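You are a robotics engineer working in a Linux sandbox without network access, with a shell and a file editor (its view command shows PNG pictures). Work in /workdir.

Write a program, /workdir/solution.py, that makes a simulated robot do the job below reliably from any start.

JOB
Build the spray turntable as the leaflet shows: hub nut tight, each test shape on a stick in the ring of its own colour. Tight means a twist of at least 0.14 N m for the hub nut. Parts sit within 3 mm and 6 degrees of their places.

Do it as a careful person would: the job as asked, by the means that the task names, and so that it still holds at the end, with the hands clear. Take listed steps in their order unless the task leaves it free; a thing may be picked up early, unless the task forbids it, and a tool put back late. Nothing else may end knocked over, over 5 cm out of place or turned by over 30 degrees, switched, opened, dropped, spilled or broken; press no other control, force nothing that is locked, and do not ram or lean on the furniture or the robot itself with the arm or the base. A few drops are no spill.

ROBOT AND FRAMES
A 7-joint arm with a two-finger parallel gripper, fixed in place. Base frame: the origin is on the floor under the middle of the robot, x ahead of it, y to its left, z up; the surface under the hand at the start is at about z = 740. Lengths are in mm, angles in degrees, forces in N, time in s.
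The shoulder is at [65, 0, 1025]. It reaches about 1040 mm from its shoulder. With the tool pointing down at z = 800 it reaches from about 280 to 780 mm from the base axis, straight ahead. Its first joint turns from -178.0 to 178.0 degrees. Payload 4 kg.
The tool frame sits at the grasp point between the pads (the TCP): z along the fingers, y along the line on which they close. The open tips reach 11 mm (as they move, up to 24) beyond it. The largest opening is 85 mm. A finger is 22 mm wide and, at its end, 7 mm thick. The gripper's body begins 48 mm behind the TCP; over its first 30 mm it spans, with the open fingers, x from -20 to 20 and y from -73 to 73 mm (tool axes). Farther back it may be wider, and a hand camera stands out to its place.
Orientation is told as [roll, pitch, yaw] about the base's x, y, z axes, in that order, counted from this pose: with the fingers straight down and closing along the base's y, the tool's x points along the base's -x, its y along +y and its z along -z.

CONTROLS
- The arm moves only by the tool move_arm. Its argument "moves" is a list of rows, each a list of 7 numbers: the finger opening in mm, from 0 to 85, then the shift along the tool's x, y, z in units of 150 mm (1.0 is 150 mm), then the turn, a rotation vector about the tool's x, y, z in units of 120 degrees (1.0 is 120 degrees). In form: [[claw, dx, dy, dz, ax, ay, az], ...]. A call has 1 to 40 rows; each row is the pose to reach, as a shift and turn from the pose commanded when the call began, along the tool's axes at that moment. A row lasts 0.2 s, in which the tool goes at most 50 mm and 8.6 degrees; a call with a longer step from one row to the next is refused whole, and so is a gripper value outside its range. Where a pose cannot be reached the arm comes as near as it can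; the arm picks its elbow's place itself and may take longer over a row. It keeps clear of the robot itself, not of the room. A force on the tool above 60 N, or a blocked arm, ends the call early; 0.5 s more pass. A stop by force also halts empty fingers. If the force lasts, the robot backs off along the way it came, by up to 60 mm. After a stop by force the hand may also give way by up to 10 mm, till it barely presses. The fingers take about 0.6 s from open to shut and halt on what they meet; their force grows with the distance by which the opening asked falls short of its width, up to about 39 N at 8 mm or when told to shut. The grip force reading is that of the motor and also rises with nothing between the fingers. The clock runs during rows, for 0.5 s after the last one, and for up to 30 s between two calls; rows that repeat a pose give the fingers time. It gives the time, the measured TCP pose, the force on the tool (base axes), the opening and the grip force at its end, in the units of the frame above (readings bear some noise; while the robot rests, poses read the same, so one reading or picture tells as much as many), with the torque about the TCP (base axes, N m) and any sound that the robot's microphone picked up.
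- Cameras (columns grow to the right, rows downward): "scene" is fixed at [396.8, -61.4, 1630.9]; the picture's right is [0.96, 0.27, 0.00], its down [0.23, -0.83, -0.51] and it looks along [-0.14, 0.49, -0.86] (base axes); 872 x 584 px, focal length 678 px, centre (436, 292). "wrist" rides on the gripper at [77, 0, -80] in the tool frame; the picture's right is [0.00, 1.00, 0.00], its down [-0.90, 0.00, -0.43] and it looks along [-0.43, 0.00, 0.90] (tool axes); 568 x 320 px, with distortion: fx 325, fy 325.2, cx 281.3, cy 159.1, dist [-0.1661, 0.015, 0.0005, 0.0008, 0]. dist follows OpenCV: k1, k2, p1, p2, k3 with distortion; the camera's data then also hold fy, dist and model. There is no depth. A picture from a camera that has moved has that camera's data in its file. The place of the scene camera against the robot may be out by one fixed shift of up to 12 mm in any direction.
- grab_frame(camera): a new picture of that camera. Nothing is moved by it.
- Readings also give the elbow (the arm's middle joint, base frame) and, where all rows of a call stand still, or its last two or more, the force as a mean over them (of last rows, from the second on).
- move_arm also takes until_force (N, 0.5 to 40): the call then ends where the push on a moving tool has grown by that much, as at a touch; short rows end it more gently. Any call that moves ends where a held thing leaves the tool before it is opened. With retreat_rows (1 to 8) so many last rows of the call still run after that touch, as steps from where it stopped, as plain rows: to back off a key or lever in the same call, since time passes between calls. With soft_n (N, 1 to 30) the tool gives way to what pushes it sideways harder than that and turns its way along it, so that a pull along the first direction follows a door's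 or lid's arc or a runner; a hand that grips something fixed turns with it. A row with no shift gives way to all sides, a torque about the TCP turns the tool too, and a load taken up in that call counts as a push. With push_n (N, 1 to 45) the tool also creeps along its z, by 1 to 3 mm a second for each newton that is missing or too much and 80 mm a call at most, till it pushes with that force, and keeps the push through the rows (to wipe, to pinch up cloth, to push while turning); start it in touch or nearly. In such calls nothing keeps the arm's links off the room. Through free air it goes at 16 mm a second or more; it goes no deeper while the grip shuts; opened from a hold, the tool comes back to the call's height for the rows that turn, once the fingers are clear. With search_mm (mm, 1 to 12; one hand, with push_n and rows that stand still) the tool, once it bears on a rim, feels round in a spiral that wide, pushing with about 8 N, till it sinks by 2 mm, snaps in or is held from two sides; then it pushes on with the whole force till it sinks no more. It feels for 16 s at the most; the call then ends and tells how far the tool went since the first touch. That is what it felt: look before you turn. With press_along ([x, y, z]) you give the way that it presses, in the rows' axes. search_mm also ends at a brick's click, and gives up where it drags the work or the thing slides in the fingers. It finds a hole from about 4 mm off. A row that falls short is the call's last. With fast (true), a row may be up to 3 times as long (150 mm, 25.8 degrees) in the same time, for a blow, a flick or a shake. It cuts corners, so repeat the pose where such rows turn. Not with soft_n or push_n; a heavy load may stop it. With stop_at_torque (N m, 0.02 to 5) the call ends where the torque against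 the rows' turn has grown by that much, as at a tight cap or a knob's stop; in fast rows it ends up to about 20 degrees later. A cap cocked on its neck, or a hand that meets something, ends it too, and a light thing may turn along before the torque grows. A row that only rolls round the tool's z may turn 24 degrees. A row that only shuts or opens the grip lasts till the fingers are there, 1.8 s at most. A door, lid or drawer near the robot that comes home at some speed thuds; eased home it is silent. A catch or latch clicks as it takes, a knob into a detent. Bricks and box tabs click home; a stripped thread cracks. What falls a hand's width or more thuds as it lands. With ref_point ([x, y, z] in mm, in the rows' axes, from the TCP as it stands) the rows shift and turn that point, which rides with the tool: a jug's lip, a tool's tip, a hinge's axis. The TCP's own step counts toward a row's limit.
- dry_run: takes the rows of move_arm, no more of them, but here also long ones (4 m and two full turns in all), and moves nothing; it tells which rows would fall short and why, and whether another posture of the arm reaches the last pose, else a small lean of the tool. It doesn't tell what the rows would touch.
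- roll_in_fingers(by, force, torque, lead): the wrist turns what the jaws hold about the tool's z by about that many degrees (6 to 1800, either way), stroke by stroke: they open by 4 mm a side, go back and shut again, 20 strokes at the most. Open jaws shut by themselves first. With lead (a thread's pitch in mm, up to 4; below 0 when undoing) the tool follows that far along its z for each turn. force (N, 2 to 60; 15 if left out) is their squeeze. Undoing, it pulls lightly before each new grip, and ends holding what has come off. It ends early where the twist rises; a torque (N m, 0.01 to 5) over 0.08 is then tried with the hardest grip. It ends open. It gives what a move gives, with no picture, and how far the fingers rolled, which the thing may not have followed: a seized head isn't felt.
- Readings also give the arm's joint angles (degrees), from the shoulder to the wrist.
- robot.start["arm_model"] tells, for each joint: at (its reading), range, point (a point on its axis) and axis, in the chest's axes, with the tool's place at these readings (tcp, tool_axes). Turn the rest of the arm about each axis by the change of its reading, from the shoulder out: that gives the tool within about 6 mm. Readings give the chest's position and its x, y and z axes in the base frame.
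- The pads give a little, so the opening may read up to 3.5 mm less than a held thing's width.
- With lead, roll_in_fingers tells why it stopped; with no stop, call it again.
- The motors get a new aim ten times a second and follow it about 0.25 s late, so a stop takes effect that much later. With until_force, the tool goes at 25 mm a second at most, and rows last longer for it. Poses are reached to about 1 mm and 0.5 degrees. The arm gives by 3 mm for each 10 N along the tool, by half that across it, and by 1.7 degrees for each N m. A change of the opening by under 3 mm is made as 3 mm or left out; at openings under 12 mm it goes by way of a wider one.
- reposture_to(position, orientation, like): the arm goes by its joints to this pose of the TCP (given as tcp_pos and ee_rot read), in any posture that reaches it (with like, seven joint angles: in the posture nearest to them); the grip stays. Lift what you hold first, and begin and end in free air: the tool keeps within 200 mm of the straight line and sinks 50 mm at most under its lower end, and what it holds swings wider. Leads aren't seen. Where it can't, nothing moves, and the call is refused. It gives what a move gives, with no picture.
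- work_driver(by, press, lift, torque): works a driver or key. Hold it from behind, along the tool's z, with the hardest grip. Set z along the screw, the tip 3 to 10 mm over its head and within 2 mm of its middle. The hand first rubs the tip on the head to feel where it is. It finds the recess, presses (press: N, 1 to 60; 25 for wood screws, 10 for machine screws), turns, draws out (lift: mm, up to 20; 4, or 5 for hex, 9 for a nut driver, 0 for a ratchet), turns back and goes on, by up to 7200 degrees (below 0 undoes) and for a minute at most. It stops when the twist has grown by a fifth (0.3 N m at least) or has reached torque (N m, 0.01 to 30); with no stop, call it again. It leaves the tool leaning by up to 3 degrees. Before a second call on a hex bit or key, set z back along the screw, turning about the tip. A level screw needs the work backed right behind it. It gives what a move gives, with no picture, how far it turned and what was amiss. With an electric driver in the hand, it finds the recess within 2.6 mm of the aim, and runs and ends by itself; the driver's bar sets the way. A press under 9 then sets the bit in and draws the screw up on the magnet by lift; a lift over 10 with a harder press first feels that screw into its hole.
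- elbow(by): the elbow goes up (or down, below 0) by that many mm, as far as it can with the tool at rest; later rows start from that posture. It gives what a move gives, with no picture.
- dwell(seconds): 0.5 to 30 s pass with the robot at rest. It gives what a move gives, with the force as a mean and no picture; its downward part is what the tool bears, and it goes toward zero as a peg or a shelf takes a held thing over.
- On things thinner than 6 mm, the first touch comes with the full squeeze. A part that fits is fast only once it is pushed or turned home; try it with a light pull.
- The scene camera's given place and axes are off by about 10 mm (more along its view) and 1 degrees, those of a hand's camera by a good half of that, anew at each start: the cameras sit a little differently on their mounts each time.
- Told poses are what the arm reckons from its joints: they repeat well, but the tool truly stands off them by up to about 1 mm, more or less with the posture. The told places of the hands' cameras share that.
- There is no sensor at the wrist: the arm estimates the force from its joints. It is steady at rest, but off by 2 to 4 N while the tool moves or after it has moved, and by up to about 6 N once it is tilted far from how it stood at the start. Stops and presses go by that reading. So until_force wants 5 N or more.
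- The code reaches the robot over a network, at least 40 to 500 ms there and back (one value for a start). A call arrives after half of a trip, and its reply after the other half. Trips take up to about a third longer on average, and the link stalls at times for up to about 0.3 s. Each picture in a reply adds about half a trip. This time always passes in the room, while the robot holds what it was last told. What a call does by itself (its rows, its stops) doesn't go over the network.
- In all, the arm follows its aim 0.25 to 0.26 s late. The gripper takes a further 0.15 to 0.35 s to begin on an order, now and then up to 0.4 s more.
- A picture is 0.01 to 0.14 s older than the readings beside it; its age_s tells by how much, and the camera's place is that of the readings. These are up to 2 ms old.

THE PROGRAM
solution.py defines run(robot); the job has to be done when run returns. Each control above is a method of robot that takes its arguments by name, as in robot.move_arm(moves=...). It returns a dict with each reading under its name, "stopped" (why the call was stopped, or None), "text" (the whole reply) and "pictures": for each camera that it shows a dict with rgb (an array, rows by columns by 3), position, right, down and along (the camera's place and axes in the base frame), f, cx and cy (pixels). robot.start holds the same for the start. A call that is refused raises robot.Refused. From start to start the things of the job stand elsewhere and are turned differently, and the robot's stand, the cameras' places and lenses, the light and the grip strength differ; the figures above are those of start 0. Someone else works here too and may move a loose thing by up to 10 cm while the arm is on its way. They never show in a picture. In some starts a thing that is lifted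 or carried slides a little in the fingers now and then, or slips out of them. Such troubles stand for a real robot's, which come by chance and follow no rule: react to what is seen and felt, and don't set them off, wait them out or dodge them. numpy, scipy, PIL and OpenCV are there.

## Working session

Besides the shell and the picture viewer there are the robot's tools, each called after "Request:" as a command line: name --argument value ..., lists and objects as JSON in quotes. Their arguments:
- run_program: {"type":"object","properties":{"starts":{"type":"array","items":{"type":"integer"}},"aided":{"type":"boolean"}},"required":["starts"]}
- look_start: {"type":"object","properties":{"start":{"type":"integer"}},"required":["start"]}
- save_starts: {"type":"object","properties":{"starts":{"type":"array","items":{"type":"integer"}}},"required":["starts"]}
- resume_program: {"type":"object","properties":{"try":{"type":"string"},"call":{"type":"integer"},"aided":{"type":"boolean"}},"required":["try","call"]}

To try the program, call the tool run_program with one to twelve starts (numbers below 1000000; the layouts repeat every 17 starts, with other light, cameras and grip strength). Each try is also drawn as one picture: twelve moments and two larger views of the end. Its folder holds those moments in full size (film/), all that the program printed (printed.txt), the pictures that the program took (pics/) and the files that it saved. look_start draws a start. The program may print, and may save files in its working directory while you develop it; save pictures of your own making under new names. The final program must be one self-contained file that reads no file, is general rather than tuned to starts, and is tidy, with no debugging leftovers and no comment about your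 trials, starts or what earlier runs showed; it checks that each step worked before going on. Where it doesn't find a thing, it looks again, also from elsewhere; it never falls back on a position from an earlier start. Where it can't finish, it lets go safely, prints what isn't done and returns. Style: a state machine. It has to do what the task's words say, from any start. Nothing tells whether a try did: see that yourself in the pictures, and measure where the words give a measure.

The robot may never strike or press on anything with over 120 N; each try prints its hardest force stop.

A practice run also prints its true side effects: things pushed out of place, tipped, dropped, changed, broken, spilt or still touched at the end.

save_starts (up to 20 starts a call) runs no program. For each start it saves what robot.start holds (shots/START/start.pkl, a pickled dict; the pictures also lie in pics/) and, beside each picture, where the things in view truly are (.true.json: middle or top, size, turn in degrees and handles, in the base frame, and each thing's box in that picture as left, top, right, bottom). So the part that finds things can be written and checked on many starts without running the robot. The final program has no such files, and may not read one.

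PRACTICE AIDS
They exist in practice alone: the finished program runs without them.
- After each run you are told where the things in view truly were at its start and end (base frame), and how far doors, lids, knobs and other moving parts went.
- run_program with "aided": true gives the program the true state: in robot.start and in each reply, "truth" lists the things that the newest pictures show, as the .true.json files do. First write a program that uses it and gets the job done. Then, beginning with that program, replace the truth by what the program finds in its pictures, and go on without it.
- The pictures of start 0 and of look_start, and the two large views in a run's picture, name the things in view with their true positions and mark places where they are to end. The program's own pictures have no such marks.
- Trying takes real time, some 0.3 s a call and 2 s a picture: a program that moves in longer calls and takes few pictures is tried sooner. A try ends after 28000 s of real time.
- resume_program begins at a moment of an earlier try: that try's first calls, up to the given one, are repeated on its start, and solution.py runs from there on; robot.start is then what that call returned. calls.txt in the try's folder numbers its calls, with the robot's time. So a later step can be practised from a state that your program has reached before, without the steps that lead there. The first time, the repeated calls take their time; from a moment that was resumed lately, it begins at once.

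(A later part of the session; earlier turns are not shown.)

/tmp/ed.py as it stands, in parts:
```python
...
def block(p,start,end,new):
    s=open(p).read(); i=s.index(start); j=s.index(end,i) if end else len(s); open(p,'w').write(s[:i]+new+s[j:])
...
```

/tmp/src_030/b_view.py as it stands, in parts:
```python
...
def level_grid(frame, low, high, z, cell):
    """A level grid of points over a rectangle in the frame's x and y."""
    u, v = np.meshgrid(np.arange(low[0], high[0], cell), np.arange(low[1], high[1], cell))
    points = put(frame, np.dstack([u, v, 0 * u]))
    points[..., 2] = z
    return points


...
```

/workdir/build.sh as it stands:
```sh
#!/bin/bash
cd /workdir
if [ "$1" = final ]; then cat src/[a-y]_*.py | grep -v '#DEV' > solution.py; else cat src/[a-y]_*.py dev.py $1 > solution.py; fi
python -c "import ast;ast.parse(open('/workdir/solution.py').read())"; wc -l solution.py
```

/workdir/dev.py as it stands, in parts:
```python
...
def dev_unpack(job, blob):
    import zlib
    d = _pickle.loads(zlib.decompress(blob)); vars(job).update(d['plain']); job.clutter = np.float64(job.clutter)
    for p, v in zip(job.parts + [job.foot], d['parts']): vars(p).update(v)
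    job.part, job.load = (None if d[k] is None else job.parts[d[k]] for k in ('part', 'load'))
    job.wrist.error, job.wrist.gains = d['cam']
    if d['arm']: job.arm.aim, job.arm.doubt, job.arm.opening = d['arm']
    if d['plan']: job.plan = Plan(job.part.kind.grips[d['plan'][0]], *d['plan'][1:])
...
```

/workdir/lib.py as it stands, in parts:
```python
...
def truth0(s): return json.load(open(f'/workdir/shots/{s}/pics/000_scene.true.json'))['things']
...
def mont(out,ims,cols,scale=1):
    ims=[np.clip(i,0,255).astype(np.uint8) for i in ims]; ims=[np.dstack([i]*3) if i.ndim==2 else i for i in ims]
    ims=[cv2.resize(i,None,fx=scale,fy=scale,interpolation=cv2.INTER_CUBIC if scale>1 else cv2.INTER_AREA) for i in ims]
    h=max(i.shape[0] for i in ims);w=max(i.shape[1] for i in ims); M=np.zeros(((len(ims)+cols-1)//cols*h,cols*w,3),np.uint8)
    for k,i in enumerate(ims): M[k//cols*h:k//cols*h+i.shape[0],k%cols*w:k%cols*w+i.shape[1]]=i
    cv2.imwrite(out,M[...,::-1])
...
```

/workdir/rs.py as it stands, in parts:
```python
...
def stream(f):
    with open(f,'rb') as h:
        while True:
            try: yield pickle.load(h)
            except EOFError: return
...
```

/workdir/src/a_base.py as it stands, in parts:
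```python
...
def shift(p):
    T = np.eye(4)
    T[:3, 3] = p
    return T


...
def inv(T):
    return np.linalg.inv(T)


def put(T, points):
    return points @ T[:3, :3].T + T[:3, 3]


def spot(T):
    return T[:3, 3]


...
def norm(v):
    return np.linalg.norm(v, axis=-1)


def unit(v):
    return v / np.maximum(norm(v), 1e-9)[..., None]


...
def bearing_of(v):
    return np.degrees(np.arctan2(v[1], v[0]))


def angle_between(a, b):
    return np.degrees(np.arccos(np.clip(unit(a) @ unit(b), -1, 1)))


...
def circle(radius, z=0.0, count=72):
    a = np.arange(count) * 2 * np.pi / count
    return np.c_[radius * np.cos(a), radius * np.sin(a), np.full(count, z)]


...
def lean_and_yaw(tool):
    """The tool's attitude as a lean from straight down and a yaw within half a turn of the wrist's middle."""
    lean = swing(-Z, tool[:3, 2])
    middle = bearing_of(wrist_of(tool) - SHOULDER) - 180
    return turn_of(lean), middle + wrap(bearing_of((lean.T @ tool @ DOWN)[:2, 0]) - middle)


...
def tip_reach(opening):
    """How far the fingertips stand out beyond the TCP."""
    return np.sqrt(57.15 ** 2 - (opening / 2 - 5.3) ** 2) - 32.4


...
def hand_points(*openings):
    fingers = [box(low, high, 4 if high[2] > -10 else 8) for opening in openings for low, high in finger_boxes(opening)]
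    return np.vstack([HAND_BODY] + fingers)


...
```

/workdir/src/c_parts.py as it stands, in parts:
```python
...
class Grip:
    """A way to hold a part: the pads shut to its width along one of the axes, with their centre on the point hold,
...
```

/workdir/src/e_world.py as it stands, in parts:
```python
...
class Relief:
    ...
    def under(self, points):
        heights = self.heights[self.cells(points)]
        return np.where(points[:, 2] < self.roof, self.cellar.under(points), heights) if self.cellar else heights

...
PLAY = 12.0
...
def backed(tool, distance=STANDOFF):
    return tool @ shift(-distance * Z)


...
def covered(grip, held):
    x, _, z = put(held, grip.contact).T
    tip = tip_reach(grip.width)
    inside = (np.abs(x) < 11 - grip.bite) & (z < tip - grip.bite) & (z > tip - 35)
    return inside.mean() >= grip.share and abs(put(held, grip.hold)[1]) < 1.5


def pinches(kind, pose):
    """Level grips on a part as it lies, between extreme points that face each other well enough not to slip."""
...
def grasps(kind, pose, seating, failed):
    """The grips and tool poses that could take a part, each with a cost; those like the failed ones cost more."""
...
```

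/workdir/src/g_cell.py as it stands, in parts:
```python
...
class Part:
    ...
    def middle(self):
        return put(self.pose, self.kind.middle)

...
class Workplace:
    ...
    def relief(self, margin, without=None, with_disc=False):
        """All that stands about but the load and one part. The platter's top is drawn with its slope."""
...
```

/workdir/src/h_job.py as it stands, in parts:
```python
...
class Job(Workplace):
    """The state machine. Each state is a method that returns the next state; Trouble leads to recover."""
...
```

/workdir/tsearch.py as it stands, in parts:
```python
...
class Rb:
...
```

```bash
cd /workdir; cat dev.py drops.py tsearch.py lib.py sv.py story.py rs.py /tmp/ed.py
```

```text
import pickle as _pickle, time as _time, traceback as _tb
np.set_printoptions(precision=1, suppress=True, linewidth=200)
_D = dict(truth=[], n=0, views=[], t0=_time.time())
_NAMES = {'thrust bearing': 'thrust bearing', 'platter': 'platter', 'washer': 'washer', 'hub nut': 'hub nut', 'foot': 'turntable foot'}
def dev_log(*a):
    with open('log.txt', 'a') as f: print(*a, file=f)
def dev_state(job, state):
    dev_log('[%.0f] %s %s  (view %d)' % (job.arm.reply['t'], state.__name__.upper(), job.part.name if job.part else '', _D['n']))
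    _D['job'] = job
    if '_DROPS' in globals(): _DROPS(job, state.__name__)
    if state.__name__ in ('choose', 'search', 'carry', 'insert'):
        with open('states.pkl', 'ab') as f: _pickle.dump((_D['calls'], state.__name__, dev_pack(job)), f)
_KINDS = dict(foot=FOOT, bearing=BEARING, platter=PLATTER, washer=WASHER, nut=NUT, stick=STICK, **SHAPES)
def dev_pack(job):
    import zlib
    idx = lambda p: None if p is None else job.parts.index(p)
    plain = {k: v for k, v in vars(job).items() if v is None or isinstance(v, (bool, int, float, np.ndarray))}
    plain['clutter'] = None if job.clutter is None else np.int16(job.clutter)
    d = dict(plain=plain, parts=[{k: v for k, v in vars(p).items() if k != 'kind'} for p in job.parts + [job.foot]], part=idx(job.part), load=idx(job.load),
             cam=(job.wrist.error, job.wrist.gains), arm=(job.arm.aim, job.arm.doubt, job.arm.opening),
             plan=None if job.plan is None or job.part is None or not any(g is job.plan.grip for g in job.part.kind.grips) else ([g is job.plan.grip for g in job.part.kind.grips].index(True), job.plan.held, job.plan.goal))
    return zlib.compress(_pickle.dumps(d))
def dev_unpack(job, blob):
    import zlib
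    d = _pickle.loads(zlib.decompress(blob)); vars(job).update(d['plain']); job.clutter = np.float64(job.clutter)
    for p, v in zip(job.parts + [job.foot], d['parts']): vars(p).update(v)
    job.part, job.load = (None if d[k] is None else job.parts[d[k]] for k in ('part', 'load'))
    job.wrist.error, job.wrist.gains = d['cam']
    if d['arm']: job.arm.aim, job.arm.doubt, job.arm.opening = d['arm']
    if d['plan']: job.plan = Plan(job.part.kind.grips[d['plan'][0]], *d['plan'][1:])
class _Counted:
    def __init__(s, robot): s._r = robot; s.start = robot.start; s.Refused = robot.Refused; _D['calls'] = 0
    def __getattr__(s, name):
        def call(**k):
            if name == 'move_arm' and _D.pop('drop', None):
                rows = k['moves']; cut = _D['rng'].integers(1, max(2, len(rows) - 2)); w = rows[0][0]
                rows = [[min(85., w + 24) if i >= cut - 1 else w] + r[1:] for i, r in enumerate(rows[:cut + 1])]
                s._r.move_arm(moves=rows); r = s._r.move_arm(moves=[[w] + [0.] * 6] * 4); _D['calls'] += 2
                dev_log('  DROP at row', cut, 'of', len(k['moves']), r['tcp_pos'])
                return dict(r, stopped='the held thing left the tool')
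            r = getattr(s._r, name)(**k); _D['calls'] += 1
            if 'joint angles' in r:
                with open('joints.txt', 'a') as f: print(_D['calls'], name, *r['joint angles'], file=f)
            if r.get('sound') or 'sound' in r.get('text', ''): dev_log('  sound', [l for l in r['text'].split('\n') if 'sound' in l])
            return r
        return call
def dev_view(view, reply):
    view.index = _D['n']; _D['n'] += 1; view.truth = reply.get('truth')
    with open('views.pkl', 'ab') as f:
        _pickle.dump(dict(cam=view.camera.name, pic={k: v for k, v in reply['pictures'][view.camera.name].items() if k != 'rgb'}, png=cv2.imencode('.png', view.raw)[1], tool=view.tool, width=view.width, truth=view.truth, error=view.camera.error, gains=view.camera.gains), f)
def _truth(part, view, pose):
    if not view.truth: return ''
    name = _NAMES.get(part.name, 'holding stick' if part.kind is STICK else 'test shape'); c = put(pose, part.kind.middle)
    ts = [t for t in view.truth if t['name'] == name]
    if not ts: return 'no truth'
    t = min(ts, key=lambda t: norm(np.array(t['centre']) - c))
    return 'err %s tilt %s yaw %s' % (c - t['centre'], t['tilt'], t['yaw'])
def dev_measure(job, part, views, pose, scores):
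    dev_log('  measure', part.name, put(pose, part.kind.middle), 'tilt %.1f yaw %.1f' % (tilt_of(pose), bearing_of(pose[:2, 0])), ' '.join('%.2f' % s for s in scores), _truth(part, views[-1], pose))
    with open('fits.pkl', 'ab') as f: _pickle.dump(('measure', part.name, [v.index for v in views], pose), f)
def dev_hand(job, view):
    kind = job.load.kind; T = view.tool @ job.held
    ray = unit(put(T, kind.middle) - spot(view.pose)); y = view.tool[:3,1]; up = unit(np.cross(y, ray))
    P = fit(kind, [view], T, (6, 0.3, 0.7, 0, 0, 3*(kind is PLATTER)), (16, 10, 6, 3, 2, 2), np.c_[up, y, ray])
    dev_log('  hand sag %.1f ag %.2f>%.2f w %.1f' % ((put(P, kind.middle) - put(T, kind.middle)) @ up, agreement(kind, [view], T), agreement(kind, [view], P), view.width), _truth(job.load, view, T), 'mine %.0f' % tilt_of(T))
    with open('fits.pkl', 'ab') as f: _pickle.dump(('held', job.load.name, [view.index], T), f)
    with open('fits.pkl', 'ab') as f: _pickle.dump(('hand', job.load.name, [view.index], P), f)
def dev_plan(job):
    p = job.plan; a, b = job.part.pose @ inv(p.held), p.goal @ inv(p.held)
    dev_log('  plan', 'seat' if job.seating else 'stage %s tilt %.0f' % (spot(p.goal), tilt_of(p.goal)), 'w', p.grip.width, 'lean %.0f > %.0f' % (180 - tilt_of(a), 180 - tilt_of(b)), 'hold', put(p.held, p.grip.hold) - (tip_reach(p.grip.width) - 8) * Z)
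def dev_stock(job, views):
    dev_log('  stock', 'cam', job.wrist.error, 'foot', spot(job.foot.pose), 'leaflet', None if job.leaflet is None else spot(inv(job.board) @ job.leaflet), 'missing', [p.name for p in job.parts if p.pose is None])
    G = level_grid(job.board, (-750, -250), (750, 400), 0, 2)
    cv2.imwrite('relief.png', np.uint8(np.clip((job.relief(3).under(G.reshape(-1, 3)).reshape(G.shape[:2]) - 740) * 2.5, 0, 255))[::-1])
_run = run
def run(robot):
    try:
        _run(_Counted(robot))
    except Exception:
        dev_log(_tb.format_exc()); print(_tb.format_exc()[-600:])
    dev_log('real %.0f s' % (_time.time() - _D['t0']))
def dev_resume(job, state):
    if '_RESUME' not in globals(): return state
    dev_unpack(job, _RESUME[1]); return getattr(job, _RESUME[0])

def _DROPS(job, state):
    if 'rng' not in _D:
        _D['rng'] = np.random.default_rng(int(abs(job.robot.start['tcp_pos'][0] * 10)) + _SEED)
        _D['todo'] = {job.parts[k].name for k in _WHICH(_D['rng'])}; dev_log('will drop', _D['todo'])
    if state == 'carry' and job.part.name in _D['todo'] and job.seating:
        _D['todo'].remove(job.part.name); _D['drop'] = True
    if state == 'choose': job.troubles = 0
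_SEED = 1
_WHICH = lambda r: [r.integers(0, 4), *r.choice(range(4, 8), 2, replace=False), *r.choice(range(8, 12), 2, replace=False)]
"""tsearch.py RUN.. : repeats the recorded searches offline and compares with the truth"""
from stickset import *
exec(open('/workdir/dev.py').read().split('_run = run')[0])
import lib
for _n in('dev_log','dev_stock','dev_plan','dev_measure'): setattr(lib,_n,lambda *a:None)
class Rb:
    start=dict(tcp_pos=[300,300,1000],ee_rot=[0,0,0],width=85)
def jobs(run,only=None):
    R=stream(f'/workdir/runs/{run}/views.pkl'); S=[b for c,n,b in stream(f'/workdir/runs/{run}/states.pkl') if n=='search']; last=None; count=0
    for (name,idx),blob in zip(searches(run),S):
        d=pickle.loads(zlib.decompress(blob))
        if len(d['parts'])<13: break
        count=count+1 if name==last else 0; last=name
        if (only is None and count>1) or (only is not None and idx[0] not in only): continue
        job=Job(Rb()); dev_unpack(job,blob)
        V=[View(job.wrist,dict(R[i]['pic'],rgb=cv2.imdecode(R[i]['png'],1)),R[i]['tool'],R[i]['width']) for i in idx]
        truth={(t['name'],tuple(t['centre'])):t for i in idx for t in R[i]['truth']}
        yield name,idx,job,V,list(truth.values())
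def report(job,truth):
    out=[]
    for p in job.parts:
        if p.done: continue
        if p.pose is None: out.append('MISSING '+p.name); continue
        name=_NAMES.get(p.name,'holding stick' if p.kind is STICK else 'test shape')
        t=min([t for t in truth if t['name']==name],key=lambda t:norm(p.middle()-t['centre'])); d=norm(p.middle()-t['centre']); dt=abs(tilt_of(p.pose)-t['tilt'])
        if p.kind in(WASHER,BEARING): dt=min(dt,180-dt)
        if d>5 or dt>12: out.append('WRONG %s %.0f mm tilt %.0f/%d'%(p.name,d,tilt_of(p.pose),t['tilt']))
    return out
if __name__=='__main__':
  for run in sys.argv[1:]:
    for name,idx,job,V,truth in jobs(run):
        t0=time.time()
        job.board = fit(BOARD, V, job.board, (30, 30, 0, 0, 0, 4), (30, 15, 8, 4, 3)); job.find_carrier(V); job.take_stock(V)
        print(run,idx[0],name,report(job,truth),'%.0fs'%(time.time()-t0),flush=True)
import glob,pickle,json,sys,time
exec(compile(''.join(open(f).read() for f in sorted(glob.glob('/workdir/src/[a-y]_*.py'))),'main','exec'))
np.set_printoptions(precision=2,suppress=True,linewidth=200)
def load(f): return pickle.load(open(f,'rb'))
FOOT_AT={0:(218,501,-45),1:(147,571,-45),2:(608,300,-90),3:(324,536,-45),4:(608,350,-90),5:(253,536,-45),6:(359,571,-45),7:(289,571,-45),8:(147,571,-45),9:(289,501,-45),10:(324,536,-45),11:(508,350,-90),12:(608,300,-90),13:(324,536,-45),14:(253,536,-45),15:(253,536,-45),16:(182,536,-45)}
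def truth0(s): return json.load(open(f'/workdir/shots/{s}/pics/000_scene.true.json'))['things']
def session(s,run=None):
    f=sorted(glob.glob(f'/workdir/runs/{run or "*"}_start{s}/log.pkl'))[0 if run is None else -1]; L=load(f); cams={n:Camera(n) for n in('scene','wrist')}
    for l in L:
        l['pic']['rgb']=cv2.imdecode(l['pic']['rgb'],1); l['view']=View(cams[l['cam']],l['pic'],l['tool'],l['width'])
    return L,cams
def mont(out,ims,cols,scale=1):
    ims=[np.clip(i,0,255).astype(np.uint8) for i in ims]; ims=[np.dstack([i]*3) if i.ndim==2 else i for i in ims]
    ims=[cv2.resize(i,None,fx=scale,fy=scale,interpolation=cv2.INTER_CUBIC if scale>1 else cv2.INTER_AREA) for i in ims]
    h=max(i.shape[0] for i in ims);w=max(i.shape[1] for i in ims); M=np.zeros(((len(ims)+cols-1)//cols*h,cols*w,3),np.uint8)
    for k,i in enumerate(ims): M[k//cols*h:k//cols*h+i.shape[0],k%cols*w:k%cols*w+i.shape[1]]=i
    cv2.imwrite(out,M[...,::-1])
def prep(s,run='016'):
    L,c=session(s,run); hi=[l['view'] for l in L if l['tag']=='high'][0]; board=board_frame([hi],find_foot(hi)); learn_colours(hi,board)
    for l in L: l['view'].refresh()
    cal=[l['view'] for l in L if l['tag'] in('cal','high','survey')]; foot=calibrate(cal,shift(spot(board)))
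    for l in L: l['view'].refresh()
    return L,c,board,foot,cal
def draw(view,T,kind,zoom=3,half=50,reach=2.5):
    c=view.pixels(put(T,kind.points.mean(0))); o=np.round(c-half); M=np.float32([[zoom,0,-o[0]*zoom],[0,zoom,-o[1]*zoom]])
    im=cv2.warpAffine(np.clip(view.rgb,0,255),M,(int(2*half*zoom),)*2,flags=cv2.INTER_CUBIC).clip(0,255).astype(np.uint8).copy()
    if reach:
      for ch,pts,px,n in outline(view,T,kind,3):
        for p in px: cv2.circle(im,tuple(np.int32(np.round((p-o)*zoom))),1,(255,0,255),-1)
    return im
def stream(f):
    out=[]
    with open(f,'rb') as h:
        while True:
            try: out.append(pickle.load(h))
            except EOFError: return out
def runviews(run,idx=None):
    R=stream(f'/workdir/runs/{run}/views.pkl'); cam=Camera('wrist',R[-1]['error'],R[-1]['gains']); V={}
    for i,r in enumerate(R):
        if idx is None or i in idx:
            V[i]=View(cam if r['cam']=='wrist' else Camera('scene'),dict(r['pic'],rgb=cv2.imdecode(r['png'],1)),r['tool'],r['width']); V[i].truth=r['truth']
    return V
KINDS={'foot':FOOT,'thrust bearing':BEARING,'platter':PLATTER,'washer':WASHER,'hub nut':NUT,**{f'{c} shape':SHAPES[c] for c in RINGS},**{f'stick for the {c} ring':STICK for c in RINGS}}
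"""sv.py run i j k.. : shows views with the outlines fitted in them"""
from lib import *
import os
run=sys.argv[1]; idx=[]
for a in sys.argv[2:]:
    idx+=list(range(int(a.split('-')[0]),int(a.split('-')[-1])+1))
V=runviews(run,idx); F=stream(f'runs/{run}/fits.pkl') if os.path.exists(f'runs/{run}/fits.pkl') else []; ims=[]
for i in idx:
    v=V[i]; im=np.clip(v.rgb,0,255).astype(np.uint8).copy()
    for what,name,ii,T in F:
        if i in ii and what!='held':
            for ch,pts,px,n in outline(v,T,KINDS[name],5):
                for p in np.int32(np.round(px)): cv2.circle(im,tuple(p),1,(255,0,255),-1)
    cv2.putText(im,str(i),(5,22),0,0.7,(255,255,0),2); ims.append(im)
mont('v/a.png',ims,min(len(ims),2 if len(ims)<5 else 3),1 if len(ims)<5 else 0.75)
"""story.py RUN NAME : compact history of one part after its drop"""
import sys,re
L=open(f'/workdir/runs/{sys.argv[1]}/log.txt').read().split('\n'); key=sys.argv[2]; on=False; out=[]
for l in L:
    m=re.match(r'\[(\d+)\] (\w+) (.*?) +\(view (\d+)\)',l)
    if m:
        on=key in m[3] and (m[2]!='CHOOSE')
        if on and m[2] in('SEARCH','EXAMINE'): out.append('\n%s@%s'%(m[2][:3],m[4]))
        elif on and m[2] in('INSERT','SET_DOWN','TIGHTEN','STRAIGHTEN'): out.append(m[2][:3])
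        continue
    if not on or not l.strip(): continue
    l=l.strip()
    if l.startswith('measure'):
        if 'platter' in l and key!='platter' or 'measure foot' in l: continue
        l=re.sub(r'measure \D+?(?=\[)','',l); l=re.sub(r' yaw \S+','',l)
    elif l.startswith('stock'): l='miss'+str(key in l.split('missing')[1])
    elif l.startswith(('carrier','still','sound','STOP stopped','roll')): continue
    elif l.startswith('TROUBLE the arm'): continue
    elif l.startswith('hand'): l=l.split(' w ')[0]
    elif l.startswith('insert'): l='left'+l.split('left')[1].split('[')[0]
    out.append(re.sub(r' +',' ',l))
print(' | '.join(out))
"""rs.py RUN [CALL [extra.py]] : lists resumable states, or builds solution.py to resume at one"""
import sys,pickle,os,zlib
def stream(f):
    with open(f,'rb') as h:
        while True:
            try: yield pickle.load(h)
            except EOFError: return
S=list(stream(f'runs/{sys.argv[1]}/states.pkl'))
if len(sys.argv)==2:
    print(' '.join('%d:%s/%s'%(c,n[:3],pickle.loads(zlib.decompress(b))['part']) for c,n,b in S))
else:
    c,n,b=[s for s in S if s[0]==int(sys.argv[2])][-1]
    open('/tmp/resume.py','w').write('\n_RESUME=%r\n'%((n,b),)+(open(sys.argv[3]).read() if len(sys.argv)>3 else ''))
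    os.system('./build.sh /tmp/resume.py')
def sub(p,old,new,count=1):
    s=open(p).read(); assert old in s,(p,old); open(p,'w').write(s.replace(old,new,count))
def block(p,start,end,new):
    s=open(p).read(); i=s.index(start); j=s.index(end,i) if end else len(s); open(p,'w').write(s[:i]+new+s[j:])
A,B,C,D,E,F,G,H=['/workdir/src/'+n+'.py' for n in 'a_base b_view c_parts d_fit e_world f_find g_cell h_job'.split()]
```

```bash
cd /workdir; grep -n "green shape" runs/031_start6/log.txt | head -20; grep -n "measure green" runs/031_start6/log.txt | head -3; python rs.py 031_start6 | cut -c1-900
```

```text
168:[935] EXAMINE green shape  (view 79)
170:  measure green shape [773.3 345.1 757. ] tilt 54.8 yaw -149.2 0.89 0.81 0.90 err [ 0.3  0.1 -0. ] tilt 53 yaw -149.0
171:[975] PLAN_STEP green shape  (view 85)
173:[975] RECOVER green shape  (view 85)
174:[984] SEARCH green shape  (view 85)
183:[1062] CHOOSE green shape  (view 97)
184:[1062] EXAMINE green shape  (view 97)
187:  measure green shape [773.3 345.  757.2] tilt 54.7 yaw -149.2 0.90 0.85 0.87 err [0.3 0.  0.2] tilt 53 yaw -149.0
188:[1133] PLAN_STEP green shape  (view 103)
190:[1133] RECOVER green shape  (view 103)
191:[1142] SEARCH green shape  (view 103)
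200:[1219] CHOOSE green shape  (view 115)
201:[1219] EXAMINE green shape  (view 115)
204:  measure green shape [773.4 345.  757.2] tilt 54.9 yaw -149.2 0.91 0.84 0.89 err [0.4 0.  0.2] tilt 53 yaw -149.0
205:[1290] PLAN_STEP green shape  (view 121)
207:[1290] RECOVER green shape  (view 121)
208:[1301] SEARCH green shape  (view 121)
219:[1388] CHOOSE green shape  (view 133)
220:[1388] EXAMINE green shape  (view 133)
223:  measure green shape [773.4 345.1 756.9] tilt 54.7 yaw -149.3 0.89 0.83 0.91 err [ 0.4  0.1 -0.1] tilt 53 yaw -149.0
170:  measure green shape [773.3 345.1 757. ] tilt 54.8 yaw -149.2 0.89 0.81 0.90 err [ 0.3  0.1 -0. ] tilt 53 yaw -149.0
187:  measure green shape [773.3 345.  757.2] tilt 54.7 yaw -149.2 0.90 0.85 0.87 err [0.3 0.  0.2] tilt 53 yaw -149.0
204:  measure green shape [773.4 345.  757.2] tilt 54.9 yaw -149.2 0.91 0.84 0.89 err [0.4 0.  0.2] tilt 53 yaw -149.0
31:cho/None 45:car/0 47:ins/0 61:cho/0 73:car/1 75:ins/1 89:cho/1 102:car/2 104:ins/2 118:cho/2 130:car/3 132:ins/3 166:cho/3 178:car/4 180:ins/4 196:cho/4 208:car/5 210:ins/5 225:cho/5 239:car/6 241:ins/6 256:cho/6 269:car/7 271:ins/7 286:cho/7 301:sea/8 330:cho/8 346:sea/8 375:cho/8 391:sea/8 422:cho/8 438:sea/8 468:cho/8 484:sea/8 515:cho/8 531:sea/8 561:cho/8 577:sea/8 607:cho/8 623:sea/8 655:cho/8 671:sea/8 702:cho/8 718:sea/8 747:cho/8 763:sea/8 792:cho/8 808:sea/8 838:cho/8
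```

```bash
cd /workdir; python sv.py 031_start6 82-84 9; cat > t10.py <<'E'
from tsearch import *
S=stream('/workdir/runs/031_start6/states.pkl')
blob=[b for c,n,b in S if c==301][0]
job=Job(Rb()); dev_unpack(job,blob)
part=job.part; kind=part.kind; print(part.name, part.pose, part.failed)
print('board',spot(inv(job.board)@part.pose), 'leaflet', spot(inv(job.board)@job.leaflet))
from collections import Counter
for margin in (8,3):
  here=job.relief(margin,part); C=Counter()
  for seating in (True,False):
    for cost,grip,tool in grasps(kind,part.pose,seating,[]):
        points=hand_points(grip.width,min(grip.width+PLAY,85))
        t2=shift(max(0,grip.clearance-here.gap(put(tool,points)))*Z)@tool
        cov=covered(grip,inv(t2)@part.pose)
        poses=[backed(t2,d) for d in(0,15,30,45)]+[shift(z*Z)@t2 for z in(25,50)]
        gap=all(here.gap(put(T,points))>grip.clearance-.5 for T in poses); re=all(map(reachable,poses))
        C[(seating,round(grip.width),cov,gap,re)]+=1
        if re and margin==3 and t2[2,3]-tool[2,3]<8: print(seating,round(grip.width),cov,gap,'lift %.1f'%(t2[2,3]-tool[2,3]),lean_and_yaw(tool))
  print(margin,sorted(C.items()))
E
OMP_NUM_THREADS=1 python t10.py | tail -60
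```

```text
green shape [[ -0.9   0.3   0.4 766.1]
 [ -0.5  -0.5  -0.7 357. ]
 [  0.   -0.8   0.6 747.1]
 [  0.    0.    0.    1. ]] []
board [439.2 146.3   0.8] leaflet [113.1 247.1  -6.3]
8 [((False, 35, np.False_, False, False), 1), ((False, 35, np.False_, True, False), 52), ((False, 35, np.False_, True, True), 5), ((False, 36, np.False_, False, False), 2), ((False, 36, np.False_, True, False), 51), ((False, 36, np.False_, True, True), 5), ((False, 37, np.False_, False, False), 4), ((False, 37, np.False_, True, False), 102), ((False, 37, np.False_, True, True), 10), ((False, 38, np.False_, False, False), 4), ((False, 38, np.False_, True, False), 42), ((False, 38, np.False_, True, True), 12), ((False, 61, np.False_, False, False), 10), ((False, 61, np.False_, False, True), 1), ((False, 61, np.False_, True, False), 74), ((False, 61, np.False_, True, True), 31), ((False, 63, np.False_, False, False), 9), ((False, 63, np.False_, True, False), 91), ((False, 63, np.False_, True, True), 16), ((False, 64, np.False_, True, False), 53), ((False, 64, np.False_, True, True), 5), ((False, 65, np.False_, False, False), 11), ((False, 65, np.False_, True, False), 47), ((False, 66, np.False_, False, False), 12), ((False, 66, np.False_, True, False), 89), ((False, 66, np.True_, False, False), 1), ((False, 66, np.True_, True, False), 14), ((False, 67, np.False_, False, False), 7), ((False, 67, np.False_, True, False), 75), ((False, 67, np.True_, True, False), 34), ((False, 68, np.False_, False, False), 11), ((False, 68, np.False_, True, False), 121), ((False, 68, np.True_, True, False), 100)]
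False 63 False True lift 0.8 (array([-21.6, -30.8,   0. ]), np.float64(-34.99999999999997))
False 63 False True lift 0.0 (array([-18.7, -26.7,   0. ]), np.float64(-35.0))
False 61 False True lift 4.7 (array([-19.4, -33.6,   0. ]), np.float64(-30.0))
False 61 False True lift 0.7 (array([-16.9, -29.3,   0. ]), np.float64(-30.0))
False 61 False True lift 0.0 (array([-14.4, -25. ,   0. ]), np.float64(-30.00000000000003))
False 63 False True lift 0.0 (array([-18.7, -26.7,   0. ]), np.float64(-214.99999999999994))
False 63 False True lift 0.2 (array([-21.6, -30.8,   0. ]), np.float64(-214.99999999999997))
False 63 False True lift 1.0 (array([-24.5, -34.9,   0. ]), np.float64(-214.99999999999997))
False 63 False True lift 1.5 (array([-27.3, -39. ,   0. ]), np.float64(-214.99999999999994))
False 63 False True lift 1.9 (array([-30.2, -43.1,   0. ]), np.float64(-215.0))
False 63 False True lift 4.3 (array([-33.1, -47.2,   0. ]), np.float64(-215.0))
False 61 False True lift 0.0 (array([-14.4, -25. ,   0. ]), np.float64(-210.00000000000003))
False 61 False True lift 0.7 (array([-16.9, -29.3,   0. ]), np.float64(-210.00000000000006))
False 61 False True lift 1.7 (array([-19.4, -33.6,   0. ]), np.float64(-210.00000000000006))
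False 61 False True lift 2.5 (array([-21.9, -38. ,   0. ]), np.float64(-210.00000000000003))
False 61 False True lift 3.0 (array([-24.4, -42.3,   0. ]), np.float64(-210.00000000000003))
False 61 False True lift 6.1 (array([-26.9, -46.6,   0. ]), np.float64(-210.0))
3 [((False, 35, np.False_, True, False), 53), ((False, 35, np.False_, True, True), 5), ((False, 36, np.False_, False, False), 1), ((False, 36, np.False_, True, False), 52), ((False, 36, np.False_, True, True), 5), ((False, 37, np.False_, False, False), 5), ((False, 37, np.False_, True, False), 101), ((False, 37, np.False_, True, True), 10), ((False, 38, np.False_, False, False), 4), ((False, 38, np.False_, False, True), 4), ((False, 38, np.False_, True, False), 41), ((False, 38, np.False_, True, True), 9), ((False, 61, np.False_, False, False), 10), ((False, 61, np.False_, True, False), 74), ((False, 61, np.False_, True, True), 32), ((False, 63, np.False_, False, False), 9), ((False, 63, np.False_, True, False), 91), ((False, 63, np.False_, True, True), 16), ((False, 64, np.False_, True, False), 53), ((False, 64, np.False_, True, True), 5), ((False, 65, np.False_, False, False), 12), ((False, 65, np.False_, True, False), 46), ((False, 66, np.False_, False, False), 11), ((False, 66, np.False_, True, False), 80), ((False, 66, np.True_, True, False), 25), ((False, 67, np.False_, False, False), 10), ((False, 67, np.False_, True, False), 54), ((False, 67, np.True_, True, False), 52), ((False, 68, np.False_, False, False), 8), ((False, 68, np.False_, True, False), 116), ((False, 68, np.True_, True, False), 108)]
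```

View /workdir/v/a.png

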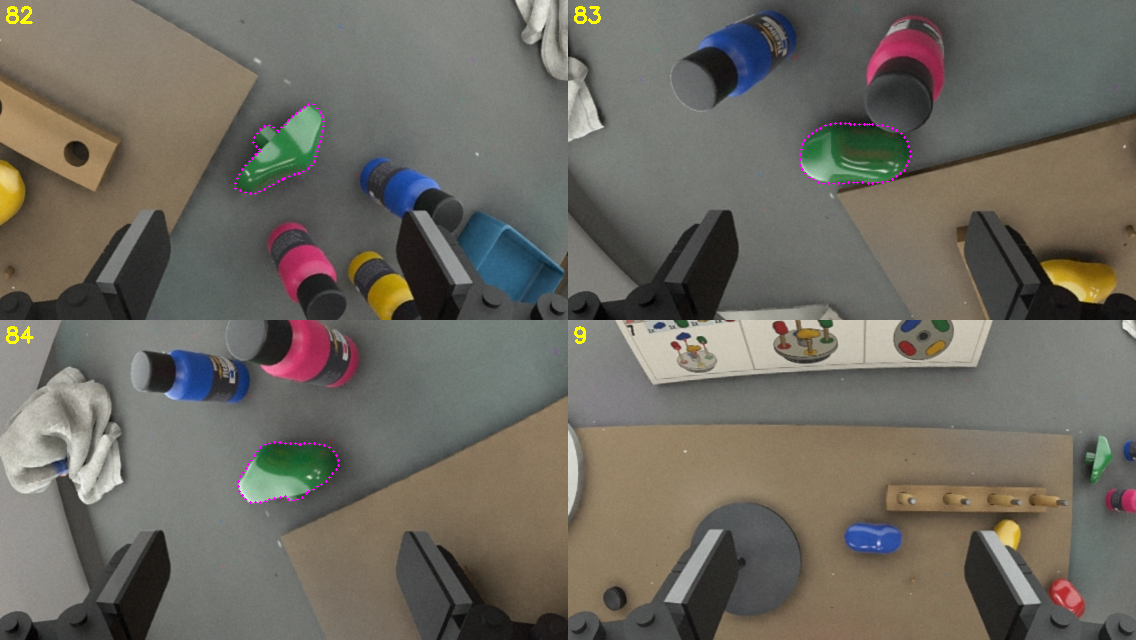

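```bash
cd /workdir; cat > t10.py <<'E'
from tsearch import *
S=stream('/workdir/runs/031_start6/states.pkl')
blob=[b for c,n,b in S if c==301][0]
job=Job(Rb()); dev_unpack(job,blob)
part=job.part; kind=part.kind
for g in pinches(kind,part.pose): print('%.1f'%g.width, 'pen %.0f'%g.penalty, put(part.pose,g.contact).ravel()-np.tile(part.middle(),2), bearing_of(part.pose[:3,:3]@g.axes[0]))
here=job.relief(3,part)
for cost,grip,tool in grasps(kind,part.pose,False,[]):
    points=hand_points(grip.width,min(grip.width+PLAY,85))
    t2=shift(max(0,grip.clearance-here.gap(put(tool,points)))*Z)@tool
    poses=[backed(t2,d) for d in(0,15,30,45)]+[shift(z*Z)@t2 for z in(25,50)]
    re=all(map(reachable,poses))
    if re and grip.width<40: print(round(grip.width),'lift %.1f'%(t2[2,3]-tool[2,3]),lean_and_yaw(tool), put(inv(t2)@part.pose,grip.contact).ravel(), tip_reach(grip.width))
E
OMP_NUM_THREADS=1 python t10.py | tail -70; grep -n "plan\|measure green" runs/026_start6/log.txt | tail -22
```

```text
61.4 pen 90 [-31.6 -11.8   0.2  29.8  10.3  -3.6] -8.975710459010146e-15
63.1 pen 76 [-31.6 -11.8   0.2  29.8  10.3  -3.6] 4.999999999999988
64.6 pen 70 [-31.4 -13.9  -2.5  29.6  12.5  -3.4] 9.999999999999988
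65.9 pen 66 [-31.4 -13.9  -2.5  28.6  16.8  -3.2] 14.999999999999986
66.8 pen 57 [-31.4 -13.9  -2.5  27.8  19.   -3.3] 19.999999999999986
67.7 pen 47 [-31.4 -13.9  -2.5  27.1  20.9  -3.3] 24.99999999999999
68.0 pen 33 [-31.4 -13.9  -2.5  27.1  20.9  -3.3] 29.999999999999986
67.8 pen 43 [-31.4 -13.9  -2.5  27.1  20.9  -3.3] 34.99999999999998
67.1 pen 58 [-31.4 -13.9  -2.5  27.1  20.9  -3.3] 39.99999999999998
65.9 pen 72 [-31.1 -14.1  -2.7  27.1  20.9  -3.3] 44.999999999999986
64.4 pen 76 [-27.9 -17.1  -4.3  27.1  20.9  -3.3] 49.99999999999999
62.9 pen 76 [-24.3 -19.7  -5.2  25.4  22.2  -0.6] 54.999999999999986
61.2 pen 91 [-24.3 -19.7  -5.2  25.4  22.2  -0.6] 59.999999999999986
35.4 pen 66 [ 11.4 -14.5  -1.1  -7.1  16.4  -4.5] 110.0
35.9 pen 67 [ 13.7 -13.5  -1.1  -8.2  16.   -4.2] 115.00000000000003
36.5 pen 68 [ 15.7 -12.3  -1.3  -9.2  15.4  -4.1] 120.00000000000001
37.1 pen 57 [ 15.7 -12.3  -1.3  -9.8  15.1  -4.1] 125.00000000000004
37.6 pen 57 [ 17.6 -10.9  -1.7 -10.7  14.4  -4.3] 130.0
61.4 pen 90 [ 29.8  10.3  -3.6 -31.6 -11.8   0.2] 180.0
63.1 pen 76 [ 29.8  10.3  -3.6 -31.6 -11.8   0.2] -175.00000000000003
64.6 pen 70 [ 29.6  12.5  -3.4 -31.4 -13.9  -2.5] -170.00000000000003
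65.9 pen 66 [ 28.6  16.8  -3.2 -31.4 -13.9  -2.5] -165.00000000000003
66.8 pen 57 [ 27.8  19.   -3.3 -31.4 -13.9  -2.5] -160.00000000000003
67.7 pen 47 [ 27.1  20.9  -3.3 -31.4 -13.9  -2.5] -155.00000000000006
68.0 pen 33 [ 27.1  20.9  -3.3 -31.4 -13.9  -2.5] -150.0
67.8 pen 43 [ 27.1  20.9  -3.3 -31.4 -13.9  -2.5] -145.00000000000003
67.1 pen 58 [ 27.1  20.9  -3.3 -31.4 -13.9  -2.5] -140.00000000000006
65.9 pen 72 [ 27.1  20.9  -3.3 -31.1 -14.1  -2.7] -135.00000000000003
64.4 pen 76 [ 27.1  20.9  -3.3 -27.9 -17.1  -4.3] -130.00000000000003
62.9 pen 76 [ 25.4  22.2  -0.6 -24.3 -19.7  -5.2] -124.99999999999999
61.2 pen 91 [ 25.4  22.2  -0.6 -24.3 -19.7  -5.2] -120.00000000000004
35.4 pen 66 [ -7.1  16.4  -4.5  11.4 -14.5  -1.1] -69.99999999999997
35.9 pen 67 [ -8.2  16.   -4.2  13.7 -13.5  -1.1] -65.00000000000003
36.5 pen 68 [ -9.2  15.4  -4.1  15.7 -12.3  -1.3] -60.000000000000036
37.1 pen 57 [ -9.8  15.1  -4.1  15.7 -12.3  -1.3] -54.99999999999999
37.6 pen 57 [-10.7  14.4  -4.3  17.6 -10.9  -1.7] -50.0
37 lift 50.4 (array([ 20.2, -28.9,   0. ]), np.float64(-325.0)) [ 26.2 -18.5  56.6  32.   18.5  56. ] 23.194898741089176
38 lift 53.8 (array([ 30.3, -36.1,   0. ]), np.float64(-320.0)) [ 36.6 -18.8  52.9  42.3  18.8  50.6] 23.130382390494262
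38 lift 50.3 (array([ 27.1, -32.3,   0. ]), np.float64(-320.0)) [ 30.8 -18.8  53.3  36.6  18.8  51.5] 23.130382390494262
38 lift 46.8 (array([ 23.9, -28.5,   0. ]), np.float64(-320.0)) [ 25.3 -18.8  53.   31.2  18.8  51.8] 23.130382390494262
38 lift 41.9 (array([ 20.7, -24.6,   0. ]), np.float64(-320.0)) [ 19.3 -18.8  51.   25.3  18.8  50.3] 23.130382390494262
38 lift 33.2 (array([ 17.5, -20.8,   0. ]), np.float64(-320.0)) [ 12.1 -18.8  44.8  18.2  18.8  44.6] 23.130382390494262
38 lift 22.5 (array([ 14.2, -17. ,   0. ]), np.float64(-320.0)) [  5.5 -18.8  35.8  11.5  18.8  36.2] 23.130382390494262
35 lift 40.8 (array([  5. , -13.7,   0. ]), np.float64(-160.0)) [-14.  -17.7  55.7  -6.5  17.7  54.2] 23.390206273924377
35 lift 43.3 (array([  6.7, -18.4,   0. ]), np.float64(-160.0)) [-18.2 -17.7  56.6 -10.7  17.7  55.7] 23.390206273924377
35 lift 45.9 (array([  8.4, -23.1,   0. ]), np.float64(-160.0)) [-22.8 -17.7  57.2 -15.3  17.7  57. ] 23.390206273924377
35 lift 48.6 (array([ 10.1, -27.8,   0. ]), np.float64(-160.0)) [-27.7 -17.7  57.5 -20.2  17.7  57.9] 23.390206273924377
35 lift 51.5 (array([ 11.8, -32.5,   0. ]), np.float64(-160.0)) [-32.9 -17.7  57.2 -25.4  17.7  58.4] 23.390206273924377
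36 lift 41.5 (array([  6.9, -14.7,   0. ]), np.float64(-155.00000000000003)) [-15.5 -18.   55.6  -7.6  18.   54.7] 23.328203987950012
36 lift 44.0 (array([  9. , -19.2,   0. ]), np.float64(-155.00000000000003)) [-19.9 -18.   56.4 -11.9  18.   56.2] 23.328203987950012
36 lift 46.6 (array([ 11.1, -23.8,   0. ]), np.float64(-155.00000000000003)) [-24.6 -18.   56.9 -16.6  18.   57.4] 23.328203987950012
36 lift 49.4 (array([ 13.2, -28.3,   0. ]), np.float64(-155.00000000000003)) [-29.5 -18.   57.  -21.7  18.   58.1] 23.328203987950012
36 lift 52.3 (array([ 15.3, -32.8,   0. ]), np.float64(-155.00000000000003)) [-34.8 -18.   56.6 -27.   18.   58.4] 23.328203987950012
37 lift 40.8 (array([  9.1, -15.8,   0. ]), np.float64(-150.00000000000003)) [-16.9 -18.3  54.2  -8.6  18.3  53.9] 23.26160964196442
37 lift 45.1 (array([ 11.6, -20.1,   0. ]), np.float64(-150.00000000000006)) [-21.9 -18.3  56.4 -13.6  18.3  56.9] 23.26160964196442
37 lift 47.8 (array([ 14.1, -24.4,   0. ]), np.float64(-150.00000000000006)) [-26.7 -18.3  56.8 -18.5  18.3  57.9] 23.26160964196442
37 lift 50.6 (array([ 16.6, -28.8,   0. ]), np.float64(-150.00000000000006)) [-31.7 -18.3  56.7 -23.7  18.3  58.5] 23.26160964196442
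37 lift 17.9 (array([  8.8, -12.5,   0. ]), np.float64(-145.0)) [ -7.6 -18.5  33.2  -1.9  18.5  31.8] 23.194898741089176
37 lift 34.4 (array([ 11.6, -16.6,   0. ]), np.float64(-145.0)) [-14.8 -18.5  47.9  -9.   18.5  47. ] 23.194898741089176
37 lift 37.3 (array([ 14.5, -20.7,   0. ]), np.float64(-145.0)) [-18.9 -18.5  49.1 -13.   18.5  48.8] 23.194898741089176
37 lift 47.4 (array([ 17.4, -24.8,   0. ]), np.float64(-145.0)) [-26.8 -18.5  56.  -21.   18.5  56.2] 23.194898741089176
37 lift 50.4 (array([ 20.2, -28.9,   0. ]), np.float64(-145.0)) [-32.  -18.5  56.  -26.2  18.5  56.6] 23.194898741089176
38 lift 12.6 (array([ 11. , -13.1,   0. ]), np.float64(-140.00000000000003)) [ -6.7 -18.8  27.6  -0.7  18.8  26.7] 23.130382390494262
38 lift 22.5 (array([ 14.2, -17. ,   0. ]), np.float64(-140.00000000000003)) [-11.5 -18.8  36.2  -5.5  18.8  35.8] 23.130382390494262
38 lift 33.2 (array([ 17.5, -20.8,   0. ]), np.float64(-140.00000000000003)) [-18.2 -18.8  44.6 -12.1  18.8  44.8] 23.130382390494262
38 lift 41.9 (array([ 20.7, -24.6,   0. ]), np.float64(-140.00000000000003)) [-25.3 -18.8  50.3 -19.3  18.8  51. ] 23.130382390494262
38 lift 46.8 (array([ 23.9, -28.5,   0. ]), np.float64(-140.0)) [-31.2 -18.8  51.8 -25.3  18.8  53. ] 23.130382390494262
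38 lift 50.3 (array([ 27.1, -32.3,   0. ]), np.float64(-140.00000000000003)) [-36.6 -18.8  51.5 -30.8  18.8  53.3] 23.130382390494262
38 lift 53.8 (array([ 30.3, -36.1,   0. ]), np.float64(-140.00000000000003)) [-42.3 -18.8  50.6 -36.6  18.8  52.9] 23.130382390494262
8:  plan seat w 41.6 lean 0 > 0 hold [-0. -0. -0.]
27:  plan seat w 39.5 lean 30 > 30 hold [-1.7 -0.   3. ]
45:  plan seat w 31 lean 0 > 0 hold [-0. -0. -0.]
64:  plan seat w 31.7 lean 0 > 0 hold [-0.  0. -0.]
87:  plan seat w 12 lean 0 > 2 hold [-0.  0. -0.]
108:  plan seat w 12 lean 0 > 2 hold [-0. -0. -0.]
129:  plan seat w 12 lean 0 > 2 hold [-0.   0.   3.4]
153:  plan seat w 12 lean 0 > 2 hold [ 0. -0. -0.]
```

```bash
cd /workdir; cat > t10.py <<'E'
from tsearch import *
S=stream('/workdir/runs/031_start6/states.pkl')
ims=[]
for cc in (286,301,346,391):
    blob=[b for c,n,b in S if c==cc][0]
    job=Job(Rb()); dev_unpack(job,blob)
    part=job.shapes['green']
    G=level_grid(shift(part.middle()),(-150,-150),(150,150),0,0.75)
    h=job.relief(3).under(G.reshape(-1,3)).reshape(G.shape[:2])
    ims.append(np.clip((h-740)*2.5,0,255)[::-1])
mont('v/a.png',ims,4,0.8)
for t in truth0(6): 
    if norm(np.array(t['centre'][:2])-part.middle()[:2])<260: print(t['name'],t['centre'],t.get('size'))
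E
OMP_NUM_THREADS=1 python t10.py
```

```text
test shape [614.0, 245.0, 763.0] [68.0, 34.0, 34.0]
holding stick [587.0, 456.0, 785.0] [12.0, 12.0, 79.0]
test shape [595.0, 369.0, 763.0] [68.0, 34.0, 34.0]
holding stick [626.0, 418.0, 785.0] [12.0, 12.0, 79.0]
test shape [773.0, 345.0, 757.0] [68.0, 34.0, 34.0]
holding stick [665.0, 379.0, 785.0] [12.0, 12.0, 79.0]
```

View /workdir/v/a.png

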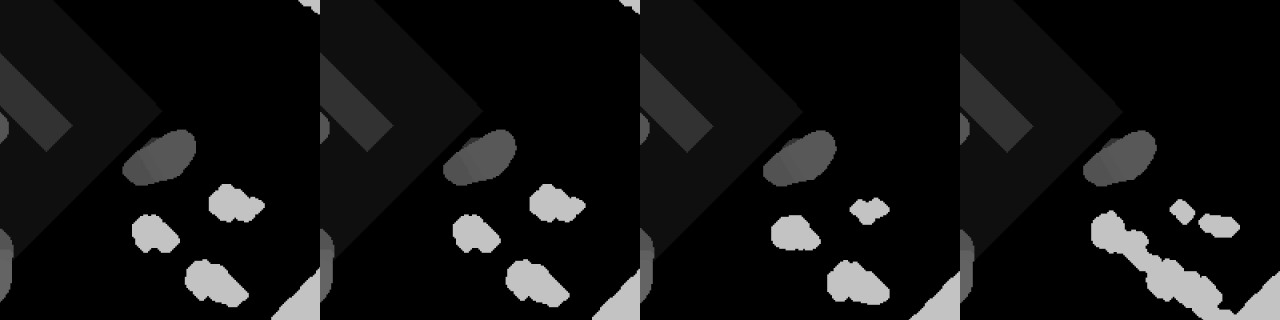

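```bash
cd /workdir; cat > /tmp/e.py <<'E'
exec(open('/tmp/ed.py').read())
block(E,'def pinches','def grasps','''def pinches(kind, pose):
    """Roughly level grips on a part as it lies, between extreme points that face each other well enough not to slip."""
    for axis in unit(np.vstack([circle(1, slope) for slope in (0, -0.18, 0.18, -0.36, 0.36)])) @ pose[:3, :3]:
        ends = kind.points[np.argsort(kind.points @ axis)[[0, -1]]]
        skew = angle_between(ends[1] - ends[0], axis)
        if skew < 22:
            yield Grip((ends[1] - ends[0]) @ axis, ends.mean(0), ends, 1.0, [axis], penalty=30 + 3 * skew, bite=3.5)


''')
E
python /tmp/e.py; cat > t10.py <<'E'
from tsearch import *
S=stream('/workdir/runs/031_start6/states.pkl')
blob=[b for c,n,b in S if c==301][0]
job=Job(Rb()); dev_unpack(job,blob)
part=job.part; kind=part.kind
for margin in (8,3):
 here=job.relief(margin,part); t0=time.time(); n=0
 for cost,grip,tool in grasps(kind,part.pose,False,[]):
    n+=1
    points=hand_points(grip.width,min(grip.width+PLAY,85))
    t2=shift(max(0,grip.clearance-here.gap(put(tool,points)))*Z)@tool
    if not covered(grip,inv(t2)@part.pose): continue
    poses=[backed(t2,d) for d in(0,15,30,45)]+[shift(z*Z)@t2 for z in(25,50)]
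    re=all(map(reachable,poses))
    if re: print(margin,round(grip.width),'cost %.0f pen %.0f lift %.1f'%(cost,grip.penalty,t2[2,3]-tool[2,3]),lean_and_yaw(tool), put(inv(t2)@part.pose,grip.contact).ravel(), '%.1f'%tip_reach(grip.width), all(here.gap(put(T,points))>grip.clearance-.5 for T in poses))
 print(n,time.time()-t0)
E
OMP_NUM_THREADS=1 python t10.py | tail -70
```

```text
5422 2.9942100048065186
3 38 cost 65 pen 38 lift 4.1 (array([  6.2, -18.2,   0. ]), np.float64(-308.52810268509506)) [  0.3 -18.5  19.4   1.9  19.9  18.5] 23.0 True
3 38 cost 61 pen 38 lift 2.8 (array([  2.3, -15.1,   0. ]), np.float64(-308.9811452572244)) [ -0.3 -18.7  18.1   1.4  19.7  17.4] 23.0 True
3 38 cost 74 pen 58 lift 2.0 (array([ -0.4, -15.2,   0. ]), np.float64(-138.98762629435976)) [ -3.3 -19.2  15.8   2.5  18.5  18.3] 23.1 True
3 38 cost 67 pen 48 lift 3.0 (array([  3.2, -17.3,   0. ]), np.float64(-133.70362636626027)) [ -2.6 -19.6  17.    1.1  18.5  18.9] 23.1 True
3 38 cost 55 pen 38 lift 2.8 (array([  2.3, -15.1,   0. ]), np.float64(-128.9811452572244)) [ -1.4 -19.7  17.4   0.3  18.7  18.1] 23.0 True
3 38 cost 59 pen 38 lift 4.1 (array([  6.2, -18.2,   0. ]), np.float64(-128.52810268509506)) [ -1.9 -19.9  18.5  -0.3  18.5  19.4] 23.0 True
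5422 2.854987621307373
```

```bash
cd /workdir; grep -n "SEARCH" runs/031_start14/log.txt | head -4; python sv.py 031_start14 75-86
```

```text
157:[842] SEARCH stick for the yellow ring  (view 75)
164:[913] SEARCH stick for the yellow ring  (view 87)
173:[1055] SEARCH stick for the yellow ring  (view 102)
181:[1126] SEARCH stick for the yellow ring  (view 114)
```

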